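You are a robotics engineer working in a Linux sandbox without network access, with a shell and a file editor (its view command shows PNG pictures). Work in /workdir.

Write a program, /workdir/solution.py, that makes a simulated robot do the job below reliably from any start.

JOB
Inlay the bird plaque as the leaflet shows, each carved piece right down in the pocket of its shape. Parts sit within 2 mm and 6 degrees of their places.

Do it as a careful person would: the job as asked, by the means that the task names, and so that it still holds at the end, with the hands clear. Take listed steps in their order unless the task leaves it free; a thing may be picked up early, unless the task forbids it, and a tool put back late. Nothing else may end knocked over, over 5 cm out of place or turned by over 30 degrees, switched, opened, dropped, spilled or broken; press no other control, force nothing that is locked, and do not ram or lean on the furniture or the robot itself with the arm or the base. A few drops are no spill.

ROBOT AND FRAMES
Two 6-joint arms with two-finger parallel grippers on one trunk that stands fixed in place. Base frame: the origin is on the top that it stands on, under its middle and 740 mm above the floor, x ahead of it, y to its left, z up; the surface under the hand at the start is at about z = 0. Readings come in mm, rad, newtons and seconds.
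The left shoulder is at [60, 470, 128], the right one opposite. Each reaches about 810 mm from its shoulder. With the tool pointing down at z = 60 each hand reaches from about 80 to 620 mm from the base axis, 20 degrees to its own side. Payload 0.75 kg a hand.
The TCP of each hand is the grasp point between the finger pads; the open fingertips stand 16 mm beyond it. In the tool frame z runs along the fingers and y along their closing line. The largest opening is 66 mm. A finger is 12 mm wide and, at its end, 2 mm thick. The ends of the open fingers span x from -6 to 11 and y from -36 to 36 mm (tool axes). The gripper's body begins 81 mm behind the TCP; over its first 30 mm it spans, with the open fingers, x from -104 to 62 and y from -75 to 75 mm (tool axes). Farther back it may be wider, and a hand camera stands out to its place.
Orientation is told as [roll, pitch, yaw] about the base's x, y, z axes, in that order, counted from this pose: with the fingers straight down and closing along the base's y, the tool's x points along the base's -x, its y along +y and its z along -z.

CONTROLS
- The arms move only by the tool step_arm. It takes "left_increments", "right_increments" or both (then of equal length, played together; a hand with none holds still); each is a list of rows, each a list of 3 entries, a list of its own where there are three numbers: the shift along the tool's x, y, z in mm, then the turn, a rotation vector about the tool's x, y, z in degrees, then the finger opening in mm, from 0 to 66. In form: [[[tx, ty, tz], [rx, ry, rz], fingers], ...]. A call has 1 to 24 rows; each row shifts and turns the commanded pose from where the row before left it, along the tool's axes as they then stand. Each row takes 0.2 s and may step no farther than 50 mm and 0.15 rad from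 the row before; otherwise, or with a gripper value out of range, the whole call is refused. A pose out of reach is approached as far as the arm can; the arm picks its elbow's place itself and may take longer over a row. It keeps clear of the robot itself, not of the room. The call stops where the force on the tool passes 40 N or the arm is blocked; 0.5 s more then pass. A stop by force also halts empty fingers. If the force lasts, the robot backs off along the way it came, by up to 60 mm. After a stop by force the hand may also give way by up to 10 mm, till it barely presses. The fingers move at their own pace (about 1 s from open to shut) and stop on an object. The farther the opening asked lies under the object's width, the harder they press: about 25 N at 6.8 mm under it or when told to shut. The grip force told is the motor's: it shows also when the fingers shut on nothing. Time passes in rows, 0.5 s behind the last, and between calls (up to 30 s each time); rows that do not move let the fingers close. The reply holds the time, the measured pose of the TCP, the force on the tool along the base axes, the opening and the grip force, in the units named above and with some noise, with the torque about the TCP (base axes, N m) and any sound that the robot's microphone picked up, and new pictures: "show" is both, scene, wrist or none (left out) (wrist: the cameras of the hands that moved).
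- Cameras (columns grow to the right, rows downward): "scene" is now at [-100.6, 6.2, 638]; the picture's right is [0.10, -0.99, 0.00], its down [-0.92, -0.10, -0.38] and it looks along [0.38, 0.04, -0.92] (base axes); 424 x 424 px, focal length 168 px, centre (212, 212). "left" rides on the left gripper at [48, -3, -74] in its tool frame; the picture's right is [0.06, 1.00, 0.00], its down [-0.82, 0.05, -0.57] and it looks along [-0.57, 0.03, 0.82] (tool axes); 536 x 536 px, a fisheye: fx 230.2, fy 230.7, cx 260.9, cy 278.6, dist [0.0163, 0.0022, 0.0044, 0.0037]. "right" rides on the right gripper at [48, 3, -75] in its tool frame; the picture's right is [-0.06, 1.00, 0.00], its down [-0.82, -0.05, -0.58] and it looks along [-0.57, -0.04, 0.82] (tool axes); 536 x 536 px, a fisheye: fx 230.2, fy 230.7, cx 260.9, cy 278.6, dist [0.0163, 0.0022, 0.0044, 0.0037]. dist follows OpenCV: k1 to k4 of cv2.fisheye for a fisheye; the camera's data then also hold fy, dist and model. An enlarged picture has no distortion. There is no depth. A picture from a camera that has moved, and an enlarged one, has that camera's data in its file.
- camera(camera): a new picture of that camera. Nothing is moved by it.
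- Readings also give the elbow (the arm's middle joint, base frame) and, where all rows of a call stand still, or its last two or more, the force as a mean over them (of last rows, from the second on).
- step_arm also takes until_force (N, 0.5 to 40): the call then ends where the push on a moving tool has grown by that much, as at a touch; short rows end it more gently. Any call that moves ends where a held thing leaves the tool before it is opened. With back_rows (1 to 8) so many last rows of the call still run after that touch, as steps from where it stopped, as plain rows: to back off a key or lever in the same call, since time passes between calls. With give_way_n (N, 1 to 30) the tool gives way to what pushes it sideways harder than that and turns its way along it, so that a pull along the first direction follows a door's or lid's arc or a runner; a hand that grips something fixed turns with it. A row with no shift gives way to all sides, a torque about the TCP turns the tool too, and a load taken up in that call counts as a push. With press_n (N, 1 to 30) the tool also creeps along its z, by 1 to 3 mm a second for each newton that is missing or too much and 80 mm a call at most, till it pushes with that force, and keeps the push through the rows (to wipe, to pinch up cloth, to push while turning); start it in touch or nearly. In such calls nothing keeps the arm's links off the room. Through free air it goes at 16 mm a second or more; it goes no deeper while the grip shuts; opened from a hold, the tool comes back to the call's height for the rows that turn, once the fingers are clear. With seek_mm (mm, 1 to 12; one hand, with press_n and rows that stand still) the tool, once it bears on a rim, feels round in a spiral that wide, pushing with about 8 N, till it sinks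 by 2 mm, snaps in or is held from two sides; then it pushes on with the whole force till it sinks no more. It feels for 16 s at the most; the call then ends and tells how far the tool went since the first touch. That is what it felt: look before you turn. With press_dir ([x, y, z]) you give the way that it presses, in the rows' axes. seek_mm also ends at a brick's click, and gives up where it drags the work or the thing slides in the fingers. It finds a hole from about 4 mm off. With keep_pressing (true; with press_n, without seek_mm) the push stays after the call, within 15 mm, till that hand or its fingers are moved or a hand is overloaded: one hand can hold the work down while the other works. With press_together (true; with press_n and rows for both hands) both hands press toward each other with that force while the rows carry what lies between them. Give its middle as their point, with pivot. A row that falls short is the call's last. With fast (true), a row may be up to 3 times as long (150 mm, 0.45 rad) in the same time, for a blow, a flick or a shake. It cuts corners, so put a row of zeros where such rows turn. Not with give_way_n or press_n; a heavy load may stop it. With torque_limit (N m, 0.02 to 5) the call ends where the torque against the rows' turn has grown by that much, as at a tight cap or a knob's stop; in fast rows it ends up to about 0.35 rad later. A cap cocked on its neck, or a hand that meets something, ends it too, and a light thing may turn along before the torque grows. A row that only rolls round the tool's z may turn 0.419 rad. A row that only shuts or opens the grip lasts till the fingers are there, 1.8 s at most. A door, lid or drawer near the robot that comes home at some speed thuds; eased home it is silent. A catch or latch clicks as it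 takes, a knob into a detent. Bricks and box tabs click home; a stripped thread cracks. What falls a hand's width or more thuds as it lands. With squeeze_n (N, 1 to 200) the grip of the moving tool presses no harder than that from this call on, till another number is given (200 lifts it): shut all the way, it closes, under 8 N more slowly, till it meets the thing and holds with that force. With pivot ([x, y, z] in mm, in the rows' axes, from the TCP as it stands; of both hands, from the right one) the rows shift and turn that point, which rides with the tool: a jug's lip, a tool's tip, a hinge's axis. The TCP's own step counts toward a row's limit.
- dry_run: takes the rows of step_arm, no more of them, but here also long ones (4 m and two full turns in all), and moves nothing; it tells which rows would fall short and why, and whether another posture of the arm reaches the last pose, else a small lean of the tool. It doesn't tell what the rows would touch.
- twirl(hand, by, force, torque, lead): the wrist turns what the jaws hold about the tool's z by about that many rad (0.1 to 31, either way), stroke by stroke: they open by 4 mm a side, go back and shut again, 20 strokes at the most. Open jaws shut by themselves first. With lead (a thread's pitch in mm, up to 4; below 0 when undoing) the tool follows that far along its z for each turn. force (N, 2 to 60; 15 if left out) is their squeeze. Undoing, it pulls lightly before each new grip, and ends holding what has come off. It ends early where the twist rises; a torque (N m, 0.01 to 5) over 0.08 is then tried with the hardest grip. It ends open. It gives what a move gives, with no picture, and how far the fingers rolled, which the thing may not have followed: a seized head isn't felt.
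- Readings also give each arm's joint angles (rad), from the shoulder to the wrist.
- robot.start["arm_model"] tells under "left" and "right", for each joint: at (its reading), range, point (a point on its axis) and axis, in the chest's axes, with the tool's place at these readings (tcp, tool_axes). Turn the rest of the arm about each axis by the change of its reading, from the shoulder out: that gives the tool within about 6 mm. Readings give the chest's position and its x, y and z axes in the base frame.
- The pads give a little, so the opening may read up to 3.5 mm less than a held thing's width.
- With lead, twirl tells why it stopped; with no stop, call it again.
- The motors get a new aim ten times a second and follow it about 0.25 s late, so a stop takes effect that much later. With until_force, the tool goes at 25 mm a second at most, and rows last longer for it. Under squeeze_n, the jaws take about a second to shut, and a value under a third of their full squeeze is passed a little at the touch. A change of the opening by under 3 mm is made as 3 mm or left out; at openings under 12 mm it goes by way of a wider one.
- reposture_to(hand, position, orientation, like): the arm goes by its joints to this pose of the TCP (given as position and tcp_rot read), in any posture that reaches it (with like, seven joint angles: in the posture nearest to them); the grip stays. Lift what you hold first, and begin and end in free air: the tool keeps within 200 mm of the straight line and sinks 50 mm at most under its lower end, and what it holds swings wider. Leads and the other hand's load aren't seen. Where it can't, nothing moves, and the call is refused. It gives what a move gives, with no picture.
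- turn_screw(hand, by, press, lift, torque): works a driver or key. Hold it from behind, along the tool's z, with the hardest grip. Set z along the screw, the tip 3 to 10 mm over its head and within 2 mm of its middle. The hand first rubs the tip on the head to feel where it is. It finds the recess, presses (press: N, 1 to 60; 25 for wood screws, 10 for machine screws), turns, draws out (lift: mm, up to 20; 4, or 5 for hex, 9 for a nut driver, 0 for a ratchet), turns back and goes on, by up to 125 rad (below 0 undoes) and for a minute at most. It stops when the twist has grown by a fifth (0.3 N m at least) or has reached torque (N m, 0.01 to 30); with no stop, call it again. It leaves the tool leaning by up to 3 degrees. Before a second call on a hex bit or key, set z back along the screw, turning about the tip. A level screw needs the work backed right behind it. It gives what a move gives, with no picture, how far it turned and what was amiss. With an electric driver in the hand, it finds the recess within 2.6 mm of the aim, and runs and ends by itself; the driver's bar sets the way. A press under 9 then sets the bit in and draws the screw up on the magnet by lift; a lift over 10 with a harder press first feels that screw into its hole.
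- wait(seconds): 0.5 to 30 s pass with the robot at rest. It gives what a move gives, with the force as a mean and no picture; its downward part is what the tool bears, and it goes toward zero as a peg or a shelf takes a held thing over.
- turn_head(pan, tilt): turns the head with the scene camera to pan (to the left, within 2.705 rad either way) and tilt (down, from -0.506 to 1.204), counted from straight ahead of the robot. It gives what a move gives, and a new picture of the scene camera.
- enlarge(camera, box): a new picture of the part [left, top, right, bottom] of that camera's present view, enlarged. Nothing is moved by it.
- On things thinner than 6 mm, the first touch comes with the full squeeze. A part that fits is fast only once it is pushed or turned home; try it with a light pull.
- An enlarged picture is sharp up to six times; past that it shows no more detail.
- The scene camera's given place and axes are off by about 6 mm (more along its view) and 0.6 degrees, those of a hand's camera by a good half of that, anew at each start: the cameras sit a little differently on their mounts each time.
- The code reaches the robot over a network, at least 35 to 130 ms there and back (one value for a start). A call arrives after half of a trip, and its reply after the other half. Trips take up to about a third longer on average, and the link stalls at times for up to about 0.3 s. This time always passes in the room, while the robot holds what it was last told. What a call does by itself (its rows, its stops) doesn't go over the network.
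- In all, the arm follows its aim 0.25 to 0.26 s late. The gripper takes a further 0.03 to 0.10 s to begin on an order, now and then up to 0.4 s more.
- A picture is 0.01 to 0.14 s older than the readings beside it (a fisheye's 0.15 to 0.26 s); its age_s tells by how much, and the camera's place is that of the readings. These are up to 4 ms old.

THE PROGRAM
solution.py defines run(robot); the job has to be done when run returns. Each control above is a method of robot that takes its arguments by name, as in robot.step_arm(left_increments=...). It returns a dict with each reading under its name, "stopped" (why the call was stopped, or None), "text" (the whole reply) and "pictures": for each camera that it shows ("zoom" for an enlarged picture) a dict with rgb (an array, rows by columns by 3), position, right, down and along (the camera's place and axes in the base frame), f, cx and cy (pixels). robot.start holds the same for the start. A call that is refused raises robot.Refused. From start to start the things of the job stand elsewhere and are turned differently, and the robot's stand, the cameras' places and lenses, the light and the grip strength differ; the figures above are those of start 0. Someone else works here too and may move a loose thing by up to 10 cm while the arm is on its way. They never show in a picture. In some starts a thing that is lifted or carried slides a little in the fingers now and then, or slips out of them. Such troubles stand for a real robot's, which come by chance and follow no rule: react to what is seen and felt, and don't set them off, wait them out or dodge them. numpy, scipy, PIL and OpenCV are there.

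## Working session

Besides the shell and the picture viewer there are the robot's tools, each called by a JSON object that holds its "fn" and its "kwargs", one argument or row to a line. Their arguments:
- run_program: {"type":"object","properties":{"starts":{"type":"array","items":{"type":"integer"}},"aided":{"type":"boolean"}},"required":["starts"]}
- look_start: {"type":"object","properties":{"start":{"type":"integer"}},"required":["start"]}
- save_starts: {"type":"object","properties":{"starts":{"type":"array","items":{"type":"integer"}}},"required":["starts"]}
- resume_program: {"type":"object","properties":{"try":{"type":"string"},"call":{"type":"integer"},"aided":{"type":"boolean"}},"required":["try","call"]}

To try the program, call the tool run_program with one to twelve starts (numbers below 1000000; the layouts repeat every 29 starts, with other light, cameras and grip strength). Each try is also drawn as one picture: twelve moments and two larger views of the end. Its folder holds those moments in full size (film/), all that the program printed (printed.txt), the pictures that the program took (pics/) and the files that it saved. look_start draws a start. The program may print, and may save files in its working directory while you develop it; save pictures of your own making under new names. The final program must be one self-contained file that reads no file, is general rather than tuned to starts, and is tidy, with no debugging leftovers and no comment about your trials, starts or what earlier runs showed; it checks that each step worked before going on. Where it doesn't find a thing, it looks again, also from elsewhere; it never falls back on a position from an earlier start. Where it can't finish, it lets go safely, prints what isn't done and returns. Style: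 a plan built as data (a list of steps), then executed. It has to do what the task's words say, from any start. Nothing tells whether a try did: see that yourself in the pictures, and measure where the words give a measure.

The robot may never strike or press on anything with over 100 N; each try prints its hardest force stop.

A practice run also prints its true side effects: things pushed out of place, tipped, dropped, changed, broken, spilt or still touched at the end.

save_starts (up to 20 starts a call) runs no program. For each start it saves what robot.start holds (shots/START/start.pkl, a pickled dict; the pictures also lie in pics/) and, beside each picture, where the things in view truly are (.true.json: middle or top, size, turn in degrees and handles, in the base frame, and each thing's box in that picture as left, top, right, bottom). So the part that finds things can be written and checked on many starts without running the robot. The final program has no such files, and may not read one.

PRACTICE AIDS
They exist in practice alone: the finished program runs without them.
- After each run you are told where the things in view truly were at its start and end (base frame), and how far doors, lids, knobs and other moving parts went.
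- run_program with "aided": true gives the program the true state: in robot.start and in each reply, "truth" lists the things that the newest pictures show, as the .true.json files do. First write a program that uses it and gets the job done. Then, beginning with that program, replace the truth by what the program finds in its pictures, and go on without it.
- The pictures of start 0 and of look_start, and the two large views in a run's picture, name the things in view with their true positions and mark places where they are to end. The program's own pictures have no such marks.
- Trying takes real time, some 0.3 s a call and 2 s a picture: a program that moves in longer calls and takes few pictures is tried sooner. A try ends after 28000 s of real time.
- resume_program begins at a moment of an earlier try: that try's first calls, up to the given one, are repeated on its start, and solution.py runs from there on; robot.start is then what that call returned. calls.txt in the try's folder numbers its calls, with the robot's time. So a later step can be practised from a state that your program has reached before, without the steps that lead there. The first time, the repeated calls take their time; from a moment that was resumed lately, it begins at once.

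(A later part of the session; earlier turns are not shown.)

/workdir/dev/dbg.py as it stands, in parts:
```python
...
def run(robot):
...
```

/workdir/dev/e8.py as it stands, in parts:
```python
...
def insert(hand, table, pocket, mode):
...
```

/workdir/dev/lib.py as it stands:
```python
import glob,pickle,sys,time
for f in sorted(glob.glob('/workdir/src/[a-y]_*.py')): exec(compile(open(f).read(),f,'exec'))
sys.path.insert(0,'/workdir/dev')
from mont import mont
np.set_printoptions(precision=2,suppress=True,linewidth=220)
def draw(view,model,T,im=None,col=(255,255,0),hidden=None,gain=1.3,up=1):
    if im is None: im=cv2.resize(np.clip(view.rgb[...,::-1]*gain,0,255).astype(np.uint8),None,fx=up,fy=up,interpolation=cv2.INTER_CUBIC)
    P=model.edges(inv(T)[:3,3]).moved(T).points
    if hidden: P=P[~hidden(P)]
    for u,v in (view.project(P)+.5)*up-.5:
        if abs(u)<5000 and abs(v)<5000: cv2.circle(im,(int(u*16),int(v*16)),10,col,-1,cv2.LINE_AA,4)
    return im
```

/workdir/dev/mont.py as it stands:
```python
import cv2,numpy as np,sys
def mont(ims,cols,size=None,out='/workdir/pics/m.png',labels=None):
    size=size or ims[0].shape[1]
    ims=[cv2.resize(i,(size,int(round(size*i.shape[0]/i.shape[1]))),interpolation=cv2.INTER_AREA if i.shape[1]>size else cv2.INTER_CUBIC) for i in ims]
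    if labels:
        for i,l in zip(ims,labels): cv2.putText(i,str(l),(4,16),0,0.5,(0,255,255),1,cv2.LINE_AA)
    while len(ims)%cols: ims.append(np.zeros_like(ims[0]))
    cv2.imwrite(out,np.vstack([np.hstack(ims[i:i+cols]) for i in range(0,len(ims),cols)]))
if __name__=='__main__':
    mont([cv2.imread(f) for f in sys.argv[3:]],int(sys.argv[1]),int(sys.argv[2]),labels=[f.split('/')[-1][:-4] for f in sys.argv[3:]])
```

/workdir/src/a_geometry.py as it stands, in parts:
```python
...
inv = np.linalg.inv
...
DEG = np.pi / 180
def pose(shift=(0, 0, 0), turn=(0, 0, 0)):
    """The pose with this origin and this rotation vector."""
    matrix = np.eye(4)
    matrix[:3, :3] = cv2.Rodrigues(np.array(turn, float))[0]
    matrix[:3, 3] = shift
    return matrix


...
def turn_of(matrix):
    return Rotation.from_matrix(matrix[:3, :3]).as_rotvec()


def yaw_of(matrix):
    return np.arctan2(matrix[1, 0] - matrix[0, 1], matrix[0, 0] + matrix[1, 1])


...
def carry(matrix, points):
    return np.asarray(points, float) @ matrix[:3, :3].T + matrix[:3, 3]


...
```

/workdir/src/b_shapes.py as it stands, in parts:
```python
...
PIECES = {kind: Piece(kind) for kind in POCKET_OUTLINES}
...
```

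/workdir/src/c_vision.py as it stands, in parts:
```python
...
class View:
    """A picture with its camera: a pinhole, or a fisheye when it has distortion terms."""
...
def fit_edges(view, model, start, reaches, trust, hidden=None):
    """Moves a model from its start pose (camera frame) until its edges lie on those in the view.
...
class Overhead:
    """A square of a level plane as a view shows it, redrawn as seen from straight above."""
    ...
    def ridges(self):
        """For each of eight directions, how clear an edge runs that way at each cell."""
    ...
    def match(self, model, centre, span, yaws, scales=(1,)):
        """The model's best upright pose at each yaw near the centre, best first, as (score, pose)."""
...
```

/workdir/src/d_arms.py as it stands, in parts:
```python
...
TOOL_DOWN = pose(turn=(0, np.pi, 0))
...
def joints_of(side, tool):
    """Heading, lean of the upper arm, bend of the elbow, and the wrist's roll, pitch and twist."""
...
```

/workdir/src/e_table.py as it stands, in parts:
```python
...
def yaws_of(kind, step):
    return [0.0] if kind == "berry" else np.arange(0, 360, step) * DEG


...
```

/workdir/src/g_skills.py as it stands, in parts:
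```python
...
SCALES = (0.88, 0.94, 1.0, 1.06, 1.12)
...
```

View /workdir/pics/m.png

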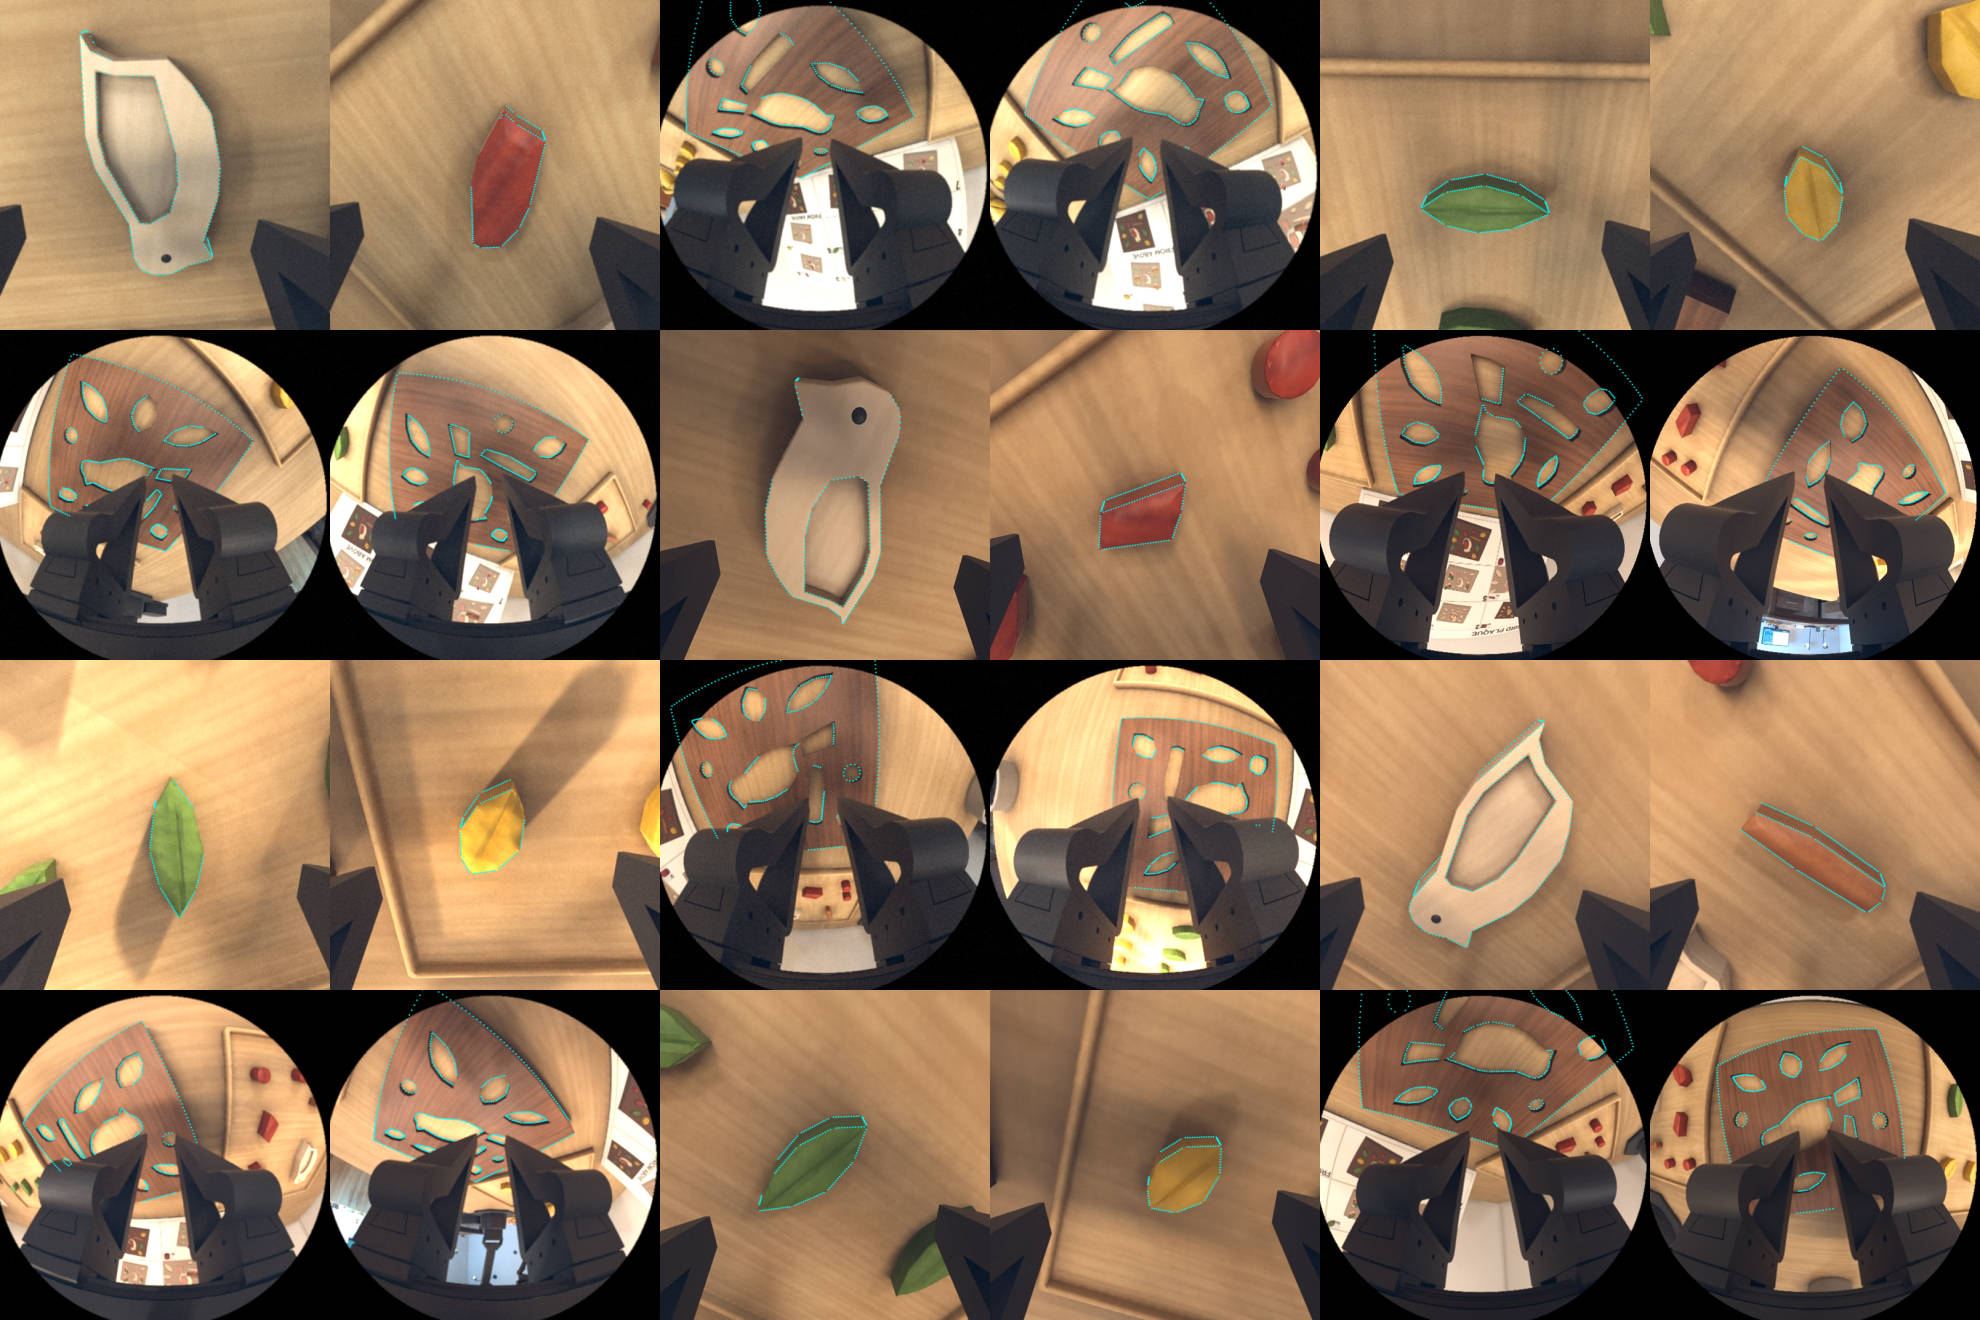

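```bash
cd /workdir; head -14 runs/013_start2/calls.txt | cut -c1-200; python3 - <<'EOF'
import pickle,glob
C,N=pickle.load(open('runs/013_start2/log.pkl','rb'))
tags=[p['tag'] for n,k,o in C for p in o.get('pictures',{}).values()]
fs=sorted(f.split('/')[-1][:-4] for f in glob.glob('runs/013_start2/pics/*.png') if '/000' not in f)
print(len(tags),len(fs)); print(list(zip(tags,fs)))
EOF
```

```text
1 2.6 s step_arm
2 2.7 s enlarge
3 4.9 s step_arm
4 5.0 s enlarge
5 5.1 s enlarge
6 5.2 s enlarge
7 5.3 s enlarge
8 12.6 s step_arm
9 12.7 s enlarge
10 14.5 s step_arm
11 15.5 s step_arm
12 16.7 s step_arm
13 18.1 s step_arm
14 19.1 s step_arm
37 37
[('002_zoom', '002_zoom'), ('004_zoom', '004_zoom'), ('005_zoom', '005_zoom'), ('006_zoom', '007_zoom'), ('007_zoom', '008_zoom'), ('009_zoom', '011_zoom'), ('015_zoom', '018_zoom'), ('019_zoom', '023_zoom'), ('021_zoom', '025_zoom'), ('022_left', '026_left'), ('026_left', '031_left'), ('033_left', '039_left'), ('036_left', '043_left'), ('037_zoom', '044_zoom'), ('041_left', '048_left'), ('042_zoom', '049_zoom'), ('044_zoom', '052_zoom'), ('048_zoom', '056_zoom'), ('053_zoom', '062_zoom'), ('055_zoom', '065_zoom'), ('056_left', '066_left'), ('061_left', '072_left'), ('067_left', '079_left'), ('069_left', '081_left'), ('071_left', '083_left'), ('073_left', '085_left'), ('075_left', '087_left'), ('077_left', '090_left'), ('079_left', '092_left'), ('080_zoom', '093_zoom'), ('084_left', '098_left'), ('085_zoom', '099_zoom'), ('087_zoom', '101_zoom'), ('092_zoom', '107_zoom'), ('098_zoom', '114_zoom'), ('100_zoom', '117_zoom'), ('101_left', '118_left')]
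```

```bash
cd /workdir; cat > dev/show.py <<'EOF'
"""show.py cols size RUN n n ... RUN n ... : pictures with the recorded fits drawn (np = plain)"""
import sys,pickle,glob,cv2,numpy as np,functools
sys.path.insert(0,'/workdir/dev')
from mont import mont
@functools.cache
def load(run):
    C,N=pickle.load(open(f'/workdir/runs/{run}/log.pkl','rb'))
    P=[p for n,k,o in C for p in o.get('pictures',{}).values()]
    fs=sorted((f for f in glob.glob(f'/workdir/runs/{run}/pics/*.png') if '/000_' not in f),key=lambda f:int(f.split('/')[-1].split('_')[0]))
    return C,N,{int(p['tag'].split('_')[0]):(p,f) for p,f in zip(P,fs)}
def pic(run,n):
    p,f=load(run)[2][n]; return dict(p,rgb=cv2.imread(f)[...,::-1].copy())
def picture(run,n,up=2,plain=False):
    im=pic(run,n)['rgb'][...,::-1]; g=min(2.2,150/max(30,np.percentile(im,70)))
    im=cv2.resize(np.clip(im*g,0,255).astype(np.uint8),None,fx=up,fy=up,interpolation=cv2.INTER_CUBIC); lab=f'{run[4:]} {n}'
    for k,N in enumerate([N for N in load(run)[1] if N['tag'] and int(N['tag'].split('_')[0])==n]):
        lab+=' %s %.2f'%(N['what'],N['support'])
        if not plain:
          for u,v in (N['px']+.5)*up-.5:
            if abs(u)<5000 and abs(v)<5000: cv2.circle(im,(int(u*16),int(v*16)),18,[(255,255,0),(255,0,255),(0,255,0)][k%3],-1,cv2.LINE_AA,4)
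    return im,lab
if __name__=='__main__':
    cols,size=int(sys.argv[1]),int(sys.argv[2]); ims=[];labs=[]
    for a in sys.argv[3:]:
        if 'start' in a: run=a; continue
        im,l=picture(run,int(a.rstrip('p')),plain=a.endswith('p')); ims.append(im); labs.append(l)
    mont(ims,cols,size,labels=labs)
EOF
python3 dev/show.py 3 560 013_start2 101 85 013_start5 108 013_start19 111 109 104
```

```text
(no output)
```

View /workdir/pics/m.png

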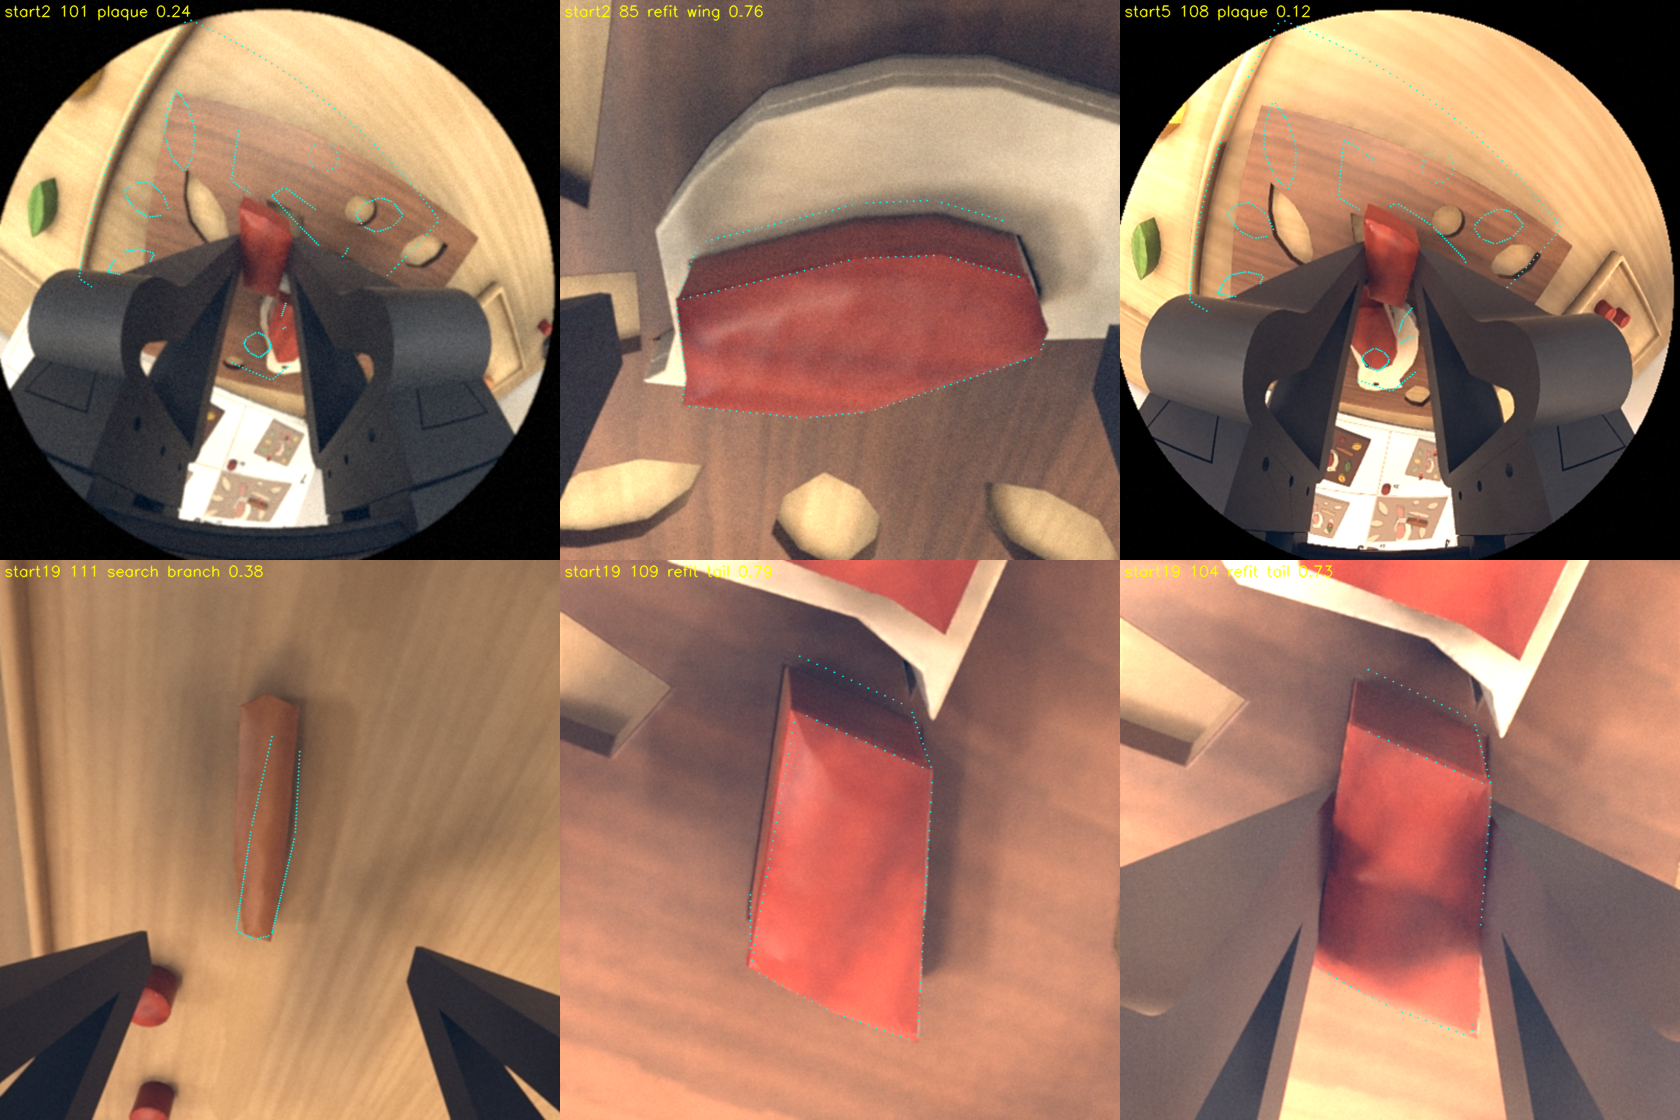

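```bash
cd /workdir; cat > dev/k1.py <<'EOF'
from lib import *
from show import load
import json
for run in sys.argv[1:]:
    C,N,P=load(run); st=pickle.load(open('/workdir/shots/%s/start.pkl'%run.split('start')[1],'rb'))
    def tool(o,s):
        T=pose(o[s+'_position']); T[:3,:3]=Rotation.from_euler('xyz',o[s+'_tcp_rot']).as_matrix()@TOOL_DOWN[:3,:3]; return T
    told=inv(tool(st,'left'))@View(st['pictures']['left']).pose
    for i,(n,k,o) in enumerate(C[:80]):
        if i<55: continue
        if n=='step_arm' and 'left_increments' in k:
            T=tool(o,'left'); print(i+1,'step',len(k['left_increments']),o['clock'],T[:3,3],(1000*joints_of('left',T)).round(),np.array(o['left_joint angles'])*1000,o['left_contact_force'])
        elif k.get('camera')=='left':
            p=list(o['pictures'].values())[0]; T=View(dict(p,rgb=np.zeros((5,5,3)))).pose@inv(told); print(i+1,'pic   ',o.get('clock'),T[:3,3],(1000*joints_of('left',T)).round(),p.get('age_s'))
EOF
cd dev; python3 k1.py 013_start2
```

```text
56 pic    None [352.51  15.03  80.56] [-989.  831.  923.  -29. 1287.  208.] 0.203
57 step 4 77.8 [357.   27.   74.4] [-958.  793. 1013.  -62. 1218.  181.] [ 958.  599.    0. 1208.   61. 1220. -182.] [2.6, -4.5, -1.0]
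58 step 2 78.8 [355.7  31.3  78.1] [-952.  769. 1044.  -74. 1205.  181.] [ 951.  572.    0. 1241.   73. 1204. -182.] [2.1, -3.9, -0.2]
59 step 4 80.2 [355.2  32.3  71.5] [-952.  767. 1069.  -74. 1176.  182.] [ 951.  572.    0. 1265.   75. 1175. -183.] [1.0, 0.5, 0.9]
60 step 2 81.2 [353.8  32.9  67.6] [-953.  767. 1083.  -74. 1163.  183.] [ 953.  572.    0. 1276.   73. 1164. -183.] [0.2, -0.7, 0.5]
61 pic    None [353.73  33.56  67.68] [-953.  765. 1086.  -73. 1162.  184.] 0.197
62 step 2 82.4 [354.1  32.2  62.2] [-953.  784. 1072.  -75. 1169.  189.] [ 955.  588.    0. 1269.   73. 1168. -188.] [-2.1, 2.9, 1.0]
63 step 3 83.6 [354.1  30.1  64.1] [-954.  784. 1065.  -80. 1170.  187.] [ 955.  588.    0. 1260.   80. 1171. -188.] [-1.4, 0.8, -0.9]
64 step 2 84.5 [355.4  31.5  62. ] [-952.  783. 1074.  -74. 1160.  188.] [ 953.  588.    0. 1269.   73. 1161. -187.] [1.4, -2.4, 0.3]
65 step 2 85.5 [355.1  31.   63.7] [-952.  782. 1070.  -79. 1165.  186.] [ 951.  588.    0. 1264.   79. 1168. -187.] [0.3, -1.7, -1.7]
66 step 2 86.5 [355.3  31.7  64. ] [-952.  783. 1068.  -76. 1170.  185.] [ 951.  588.    0. 1262.   77. 1171. -187.] [-1.2, 0.4, -2.3]
67 pic    None [355.34  32.57  63.7 ] [-950.  780. 1073.  -76. 1167.  186.] 0.202
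68 step 3 87.9 [356.5  29.9  63.5] [-952.  786. 1064.  -76. 1163.  182.] [ 951.  590.    0. 1260.   75. 1164. -182.] [-2.2, 2.5, -0.2]
69 pic    None [356.51  31.    63.08] [-951.  783. 1071.  -75. 1160.  183.] 0.223
70 step 2 89.2 [356.1  29.9  61.2] [-953.  791. 1063.  -75. 1164.  183.] [ 953.  595.    0. 1260.   73. 1164. -182.] [1.0, 0.2, 0.8]
71 pic    None [355.81  30.86  60.81] [-952.  788. 1070.  -74. 1160.  183.] 0.199
72 step 2 90.4 [356.3  29.2  60.6] [-954.  791. 1067.  -74. 1156.  182.] [ 953.  595.    0. 1262.   73. 1155. -182.] [0.2, 0.2, 1.2]
73 pic    None [356.22  30.39  60.19] [-952.  787. 1074.  -74. 1152.  183.] 0.22
74 step 2 91.5 [355.4  30.   59.5] [-953.  791. 1070.  -76. 1158.  191.] [ 953.  595.    0. 1265.   77. 1159. -194.] [1.0, 0.8, 1.9]
75 pic    None [355.39  30.63  59.27] [-953.  789. 1074.  -76. 1155.  194.] 0.197
76 step 2 92.7 [355.5  30.   57.8] [-953.  794. 1071.  -76. 1155.  192.] [ 953.  599.    0. 1265.   77. 1157. -194.] [0.8, -0.3, 1.4]
77 pic    None [355.3   30.86  57.44] [-952.  792. 1075.  -76. 1154.  194.] 0.227
78 step 2 93.9 [355.9  30.5  56. ] [-952.  791. 1081.  -77. 1142.  191.] [ 953.  597.    0. 1278.   77. 1141. -192.] [2.2, -1.1, 6.8]
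79 pic    None [355.3   31.17  55.7 ] [-952.  788. 1088.  -77. 1138.  192.] 0.214
80 pic    None [355.31  31.17  55.71] [-952.  788. 1088.  -77. 1138.  192.] 0.211
```

```bash
cd /workdir; cat > dev/k2.py <<'EOF'
from lib import *
from show import load
for run in sys.argv[1:]:
    C,N,P=load(run); st=pickle.load(open('/workdir/shots/%s/start.pkl'%run.split('start')[1],'rb'))
    def tool(o,s):
        T=pose(o[s+'_position']); T[:3,:3]=Rotation.from_euler('xyz',o[s+'_tcp_rot']).as_matrix()@TOOL_DOWN[:3,:3]; return T
    told=inv(tool(st,'left'))@View(st['pictures']['left']).pose
    print(run,told[:3,3])
    for i,(n,k,o) in enumerate(C):
        if k.get('camera')=='left' and C[i-1][0]=='step_arm' and n=='camera':
            p=list(o['pictures'].values())[0]; T=tool(C[i-1][2],'left'); D=inv(T)@View(dict(p,rgb=np.zeros((5,5,3)))).pose@inv(told)
            print(i+1,'tool frame',D[:3,3],turn_of(D)*1000,' base',T[:3,:3]@D[:3,3], 'yaw',round(C[i-1][2]['left_tcp_rot'][2],2))
EOF
cd dev; python3 k2.py 013_start2 013_start19
```

```text
013_start2 [ 47.22  -2.36 -74.5 ]
26 tool frame [ 0.02 -0.84 -0.03] [-0.01 -0.85  0.01]  base [ 0.62 -0.57 -0.02] yaw 0.85
33 tool frame [ 0.08 -0.62 -0.24] [ 0.97 -0.28  0.96]  base [ 0.42 -0.47  0.2 ] yaw 0.85
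36 tool frame [-0.17 -0.81  0.24] [-0.61 -0.66 -0.38]  base [ 0.71 -0.41 -0.26] yaw 0.85
41 tool frame [ 0.06 -0.77  0.  ] [-0.02 -0.79  0.46]  base [ 0.54 -0.56 -0.04] yaw 0.85
61 tool frame [ 0.61  0.22 -0.17] [-0.49  0.06  0.86]  base [-0.07  0.66  0.08] yaw -1.11
67 tool frame [0.8  0.43 0.18] [-0.07 -0.23  0.  ]  base [ 0.04  0.87 -0.3 ] yaw -1.11
69 tool frame [1.02 0.52 0.26] [-0.49 -0.04 -0.62]  base [ 0.01  1.1  -0.42] yaw -1.1
71 tool frame [1.03 0.18 0.25] [-1.13 -0.23 -0.58]  base [-0.29  0.96 -0.39] yaw -1.11
73 tool frame [1.15 0.47 0.23] [ 0.15 -0.2  -0.83]  base [-0.08  1.19 -0.41] yaw -1.11
75 tool frame [0.59 0.27 0.13] [-0.34 -0.3   1.55]  base [-0.01  0.63 -0.23] yaw -1.11
77 tool frame [0.9  0.21 0.23] [0.23 1.01 1.08]  base [-0.2   0.86 -0.36] yaw -1.11
79 tool frame [ 0.9  -0.23  0.19] [-0.54 -0.34  0.98]  base [-0.6   0.67 -0.3 ] yaw -1.11
84 tool frame [0.97 0.5  0.25] [-0.41 -0.31 -0.03]  base [ 0.01  1.06 -0.38] yaw -1.1
013_start19 [ 47.24  -3.   -74.4 ]
27 tool frame [ 0.43  0.4  -0.07] [ 1.14  0.58 -1.33]  base [-0.    0.59  0.07] yaw -0.82
29 tool frame [0.03 0.5  0.13] [0.43 2.06 0.02]  base [ 0.35  0.36 -0.12] yaw -0.82
32 tool frame [ 0.22  0.28 -0.15] [-0.14  0.68 -0.39]  base [0.05 0.35 0.16] yaw -0.82
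37 tool frame [ 0.16  0.33 -0.1 ] [ 1.28  1.81 -0.48]  base [0.13 0.34 0.1 ] yaw -0.82
58 tool frame [0.24 0.39 0.1 ] [ 0.05  1.55 -1.76]  base [ 0.16  0.43 -0.09] yaw -0.92
60 tool frame [0.22 0.5  0.17] [ 0.35  0.79 -1.3 ]  base [ 0.26  0.49 -0.15] yaw -0.91
62 tool frame [-0.16  0.24  0.22] [ 1.48  2.25 -1.08]  base [ 0.29  0.03 -0.23] yaw -0.91
64 tool frame [0.14 0.18 0.11] [ 0.68  1.72 -0.18]  base [ 0.05  0.23 -0.1 ] yaw -0.91
66 tool frame [-0.16  0.44  0.12] [-0.22  0.65  0.09]  base [ 0.44  0.15 -0.13] yaw -0.91
71 tool frame [0.08 0.24 0.07] [-0.42  0.99 -0.29]  base [ 0.14  0.21 -0.07] yaw -0.91
93 tool frame [0.04 0.36 0.09] [ 0.42  1.75 -0.48]  base [ 0.27  0.25 -0.06] yaw -0.95
100 tool frame [ 0.31  0.27 -0.13] [-0.57  1.72 -0.68]  base [0.04 0.4  0.16] yaw -0.96
103 tool frame [ 0.13  0.26 -0.05] [-0.93  0.99 -0.15]  base [0.13 0.26 0.07] yaw -0.95
108 tool frame [0.   0.45 0.22] [ 0.22  1.31 -0.93]  base [ 0.38  0.27 -0.18] yaw -0.95
```

```bash
cd /workdir; cat > dev/k3.py <<'EOF'
from lib import *
from show import load,pic
def note(*a): pass
run='013_start19'; C,N,P=load(run)
n=[x for x in N if x['tag'].startswith('111')][0]
v=View(pic(run,111)); v.pose=n['cam']; m=PIECES['branch']
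F=v.pose@n['pose']; print(F[:3,3],yaw_of(F)/DEG)
top=carry(F,(0,0,m.height)); 
print([l for l in open(f'/workdir/runs/{run}/log.txt') if 'survey' in l])
for z in (22.6,):
  top[2]=z
  o=Overhead(v,top,m.radius+45,.8); ms=o.match(m,top,30,yaws_of('branch',7.5),SCALES)
  for s,f in ms[:8]:
    fit=fit_edges(v,m,inv(v.pose)@f,(3,1.5,.8,.5),(5,.06)); print(round(s,2),f[:3,3],round(yaw_of(f)/DEG),'->',round(fit.support,2),(v.pose@fit.pose)[:3,3])
ims=[draw(v,m,inv(v.pose)@f) for s,f in ms[:3]]+[(o.ridges.max(0)*255).astype(np.uint8)[...,None].repeat(3,2)]
mont(ims,4,450)
EOF
cd dev; python3 k3.py
```

```text
[285.97 394.45 -13.27] 99.89954540474645
["#7 survey (array([340.,  66.]), 16) [array([367., 341.]), array([ 365., -215.])] [('berry', array([271., 253.,   6.]), np.float32(0.74)), ('berry', array([265., 318.,   6.]), np.float32(0.72)), ('long leaf', array([ 408., -290.,    6.]), np.float32(0.71)), ('branch', array([292., 388.,   6.]), np.float32(0.69)), ('short leaf', array([ 305., -290.,    6.]), np.float32(0.68)), ('short leaf', array([ 305., -142.,    6.]), np.float32(0.67)), ('long leaf', array([ 409., -217.,    6.]), np.float32(0.67)), ('wing', array([419., 283.,   6.]), np.float32(0.67)), ('long leaf', array([ 409., -142.,    6.]), np.float32(0.66)), ('short leaf', array([ 306., -216.,    6.]), np.float32(0.66)), ('tail', array([335., 273.,   6.]), np.float32(0.66)), ('body', array([409., 387.,   6.]), np.float32(0.54)), ('short leaf', array([287., -20.,  24.]), np.float32(0.46)), ('short leaf', array([248., 113.,  24.]), np.float32(0.4)), ('branch', array([250., -96.,   6.]), np.float32(0.39)), ('branch', array([462., -96.,   6.]), np.float32(0.38)), ('short leaf', array([390.,  89.,  24.]), np.float32(0.37)), ('branch', array([ 517., -116.,    0.]), np.float32(0.37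)), ('branch', array([234., 133.,  24.]), np.float32(0.36)), ('tail', array([392., 159.,  24.]), np.float32(0.34)), ('branch', array([ 315., -465.,    0.]), np.float32(0.34)), ('branch', array([ 225., -310.,    6.]), np.float32(0.32)), ('branch', array([465., 223.,   6.]), np.float32(0.32)), ('branch', array([376., 163.,  24.]), np.float32(0.32)), ('branch', array([423.,  -5.,  24.]), np.float32(0.32)), ('branch', array([328., -29.,  24.]), np.float32(0.32)), ('wing', array([263., -32.,  24.]), np.float32(0.3))]\n"]
0.56 [282.65 408.75  13.52] -75 -> 0.88 [281.76 408.22  11.44]
0.54 [283.88 395.63 -11.11] 90 -> 0.42 [283.15 395.08 -10.46]
0.51 [299.33 404.72 -11.11] 105 -> 0.39 [300.01 405.28  -9.88]
0.51 [285.69 395.63 -11.11] 98 -> 0.39 [285.95 394.46 -13.25]
0.47 [281.15 397.44 -11.11] -67 -> 0.42 [281.53 397.98  -9.06]
0.45 [282.85 403.11  -1.85] -83 -> 0.33 [282.82 402.96  -1.47]
0.44 [282.06 408.35 -11.11] -90 -> 0.29 [282.22 407.58 -12.02]
0.43 [281.94 403.3    6.3 ] 112 -> 0.56 [282.67 403.46   6.56]
```

View /workdir/pics/m.png

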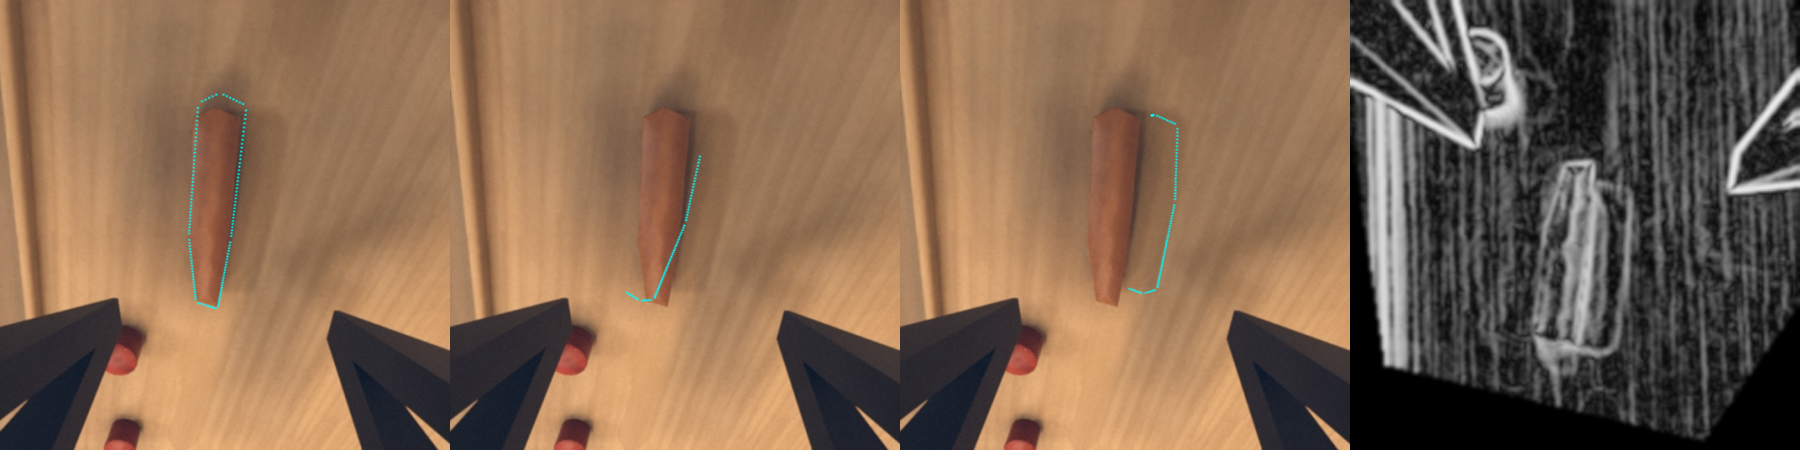

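```bash
cd /workdir; grep -h "fit refit" runs/013_start*/log.txt | head -0; for s in 2 5 19; do echo $s $(grep "fit refit.*zoom" runs/013_start$s/log.txt | awk '{print $4, $5}'); done; python3 dev/show.py 3 660 013_start2 15p 48p 92p 013_start5 101p 013_start19 15p 43p
```

```text
2 body 015_zoom body 019_zoom body 021_zoom body 037_zoom body 042_zoom wing 048_zoom wing 053_zoom wing 055_zoom wing 080_zoom wing 085_zoom tail 092_zoom tail 098_zoom tail 100_zoom
5 body 014_zoom body 020_zoom body 022_zoom body 054_zoom body 059_zoom wing 067_zoom wing 075_zoom wing 077_zoom wing 089_zoom wing 094_zoom tail 101_zoom tail 105_zoom tail 107_zoom
19 body 016_zoom body 019_zoom body 021_zoom body 033_zoom body 038_zoom wing 044_zoom wing 050_zoom wing 052_zoom wing 067_zoom wing 072_zoom tail 080_zoom tail 084_zoom tail 087_zoom tail 104_zoom tail 109_zoomTraceback (most recent call last):
  File "/workdir/dev/show.py", line 26, in <module>
    im,l=picture(run,int(a.rstrip('p')),plain=a.endswith('p')); ims.append(im); labs.append(l)
         ~~~~~~~^^^^^^^^^^^^^^^^^^^^^^^^^^^^^^^^^^^^^^^^^^^^^^
  File "/workdir/dev/show.py", line 14, in picture
    im=pic(run,n)['rgb'][...,::-1]; g=min(2.2,150/max(30,np.percentile(im,70)))
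       ~~~^^^^^^^
  File "/workdir/dev/show.py", line 12, in pic
    p,f=load(run)[2][n]; return dict(p,rgb=cv2.imread(f)[...,::-1].copy())
        ~~~~~~~~~~~~^^^
KeyError: 15
```

```bash
cd /workdir; python3 dev/show.py 3 600 013_start2 15p 48p 92p 013_start5 101p 013_start19 16p 44p
```

```text
(no output)
```

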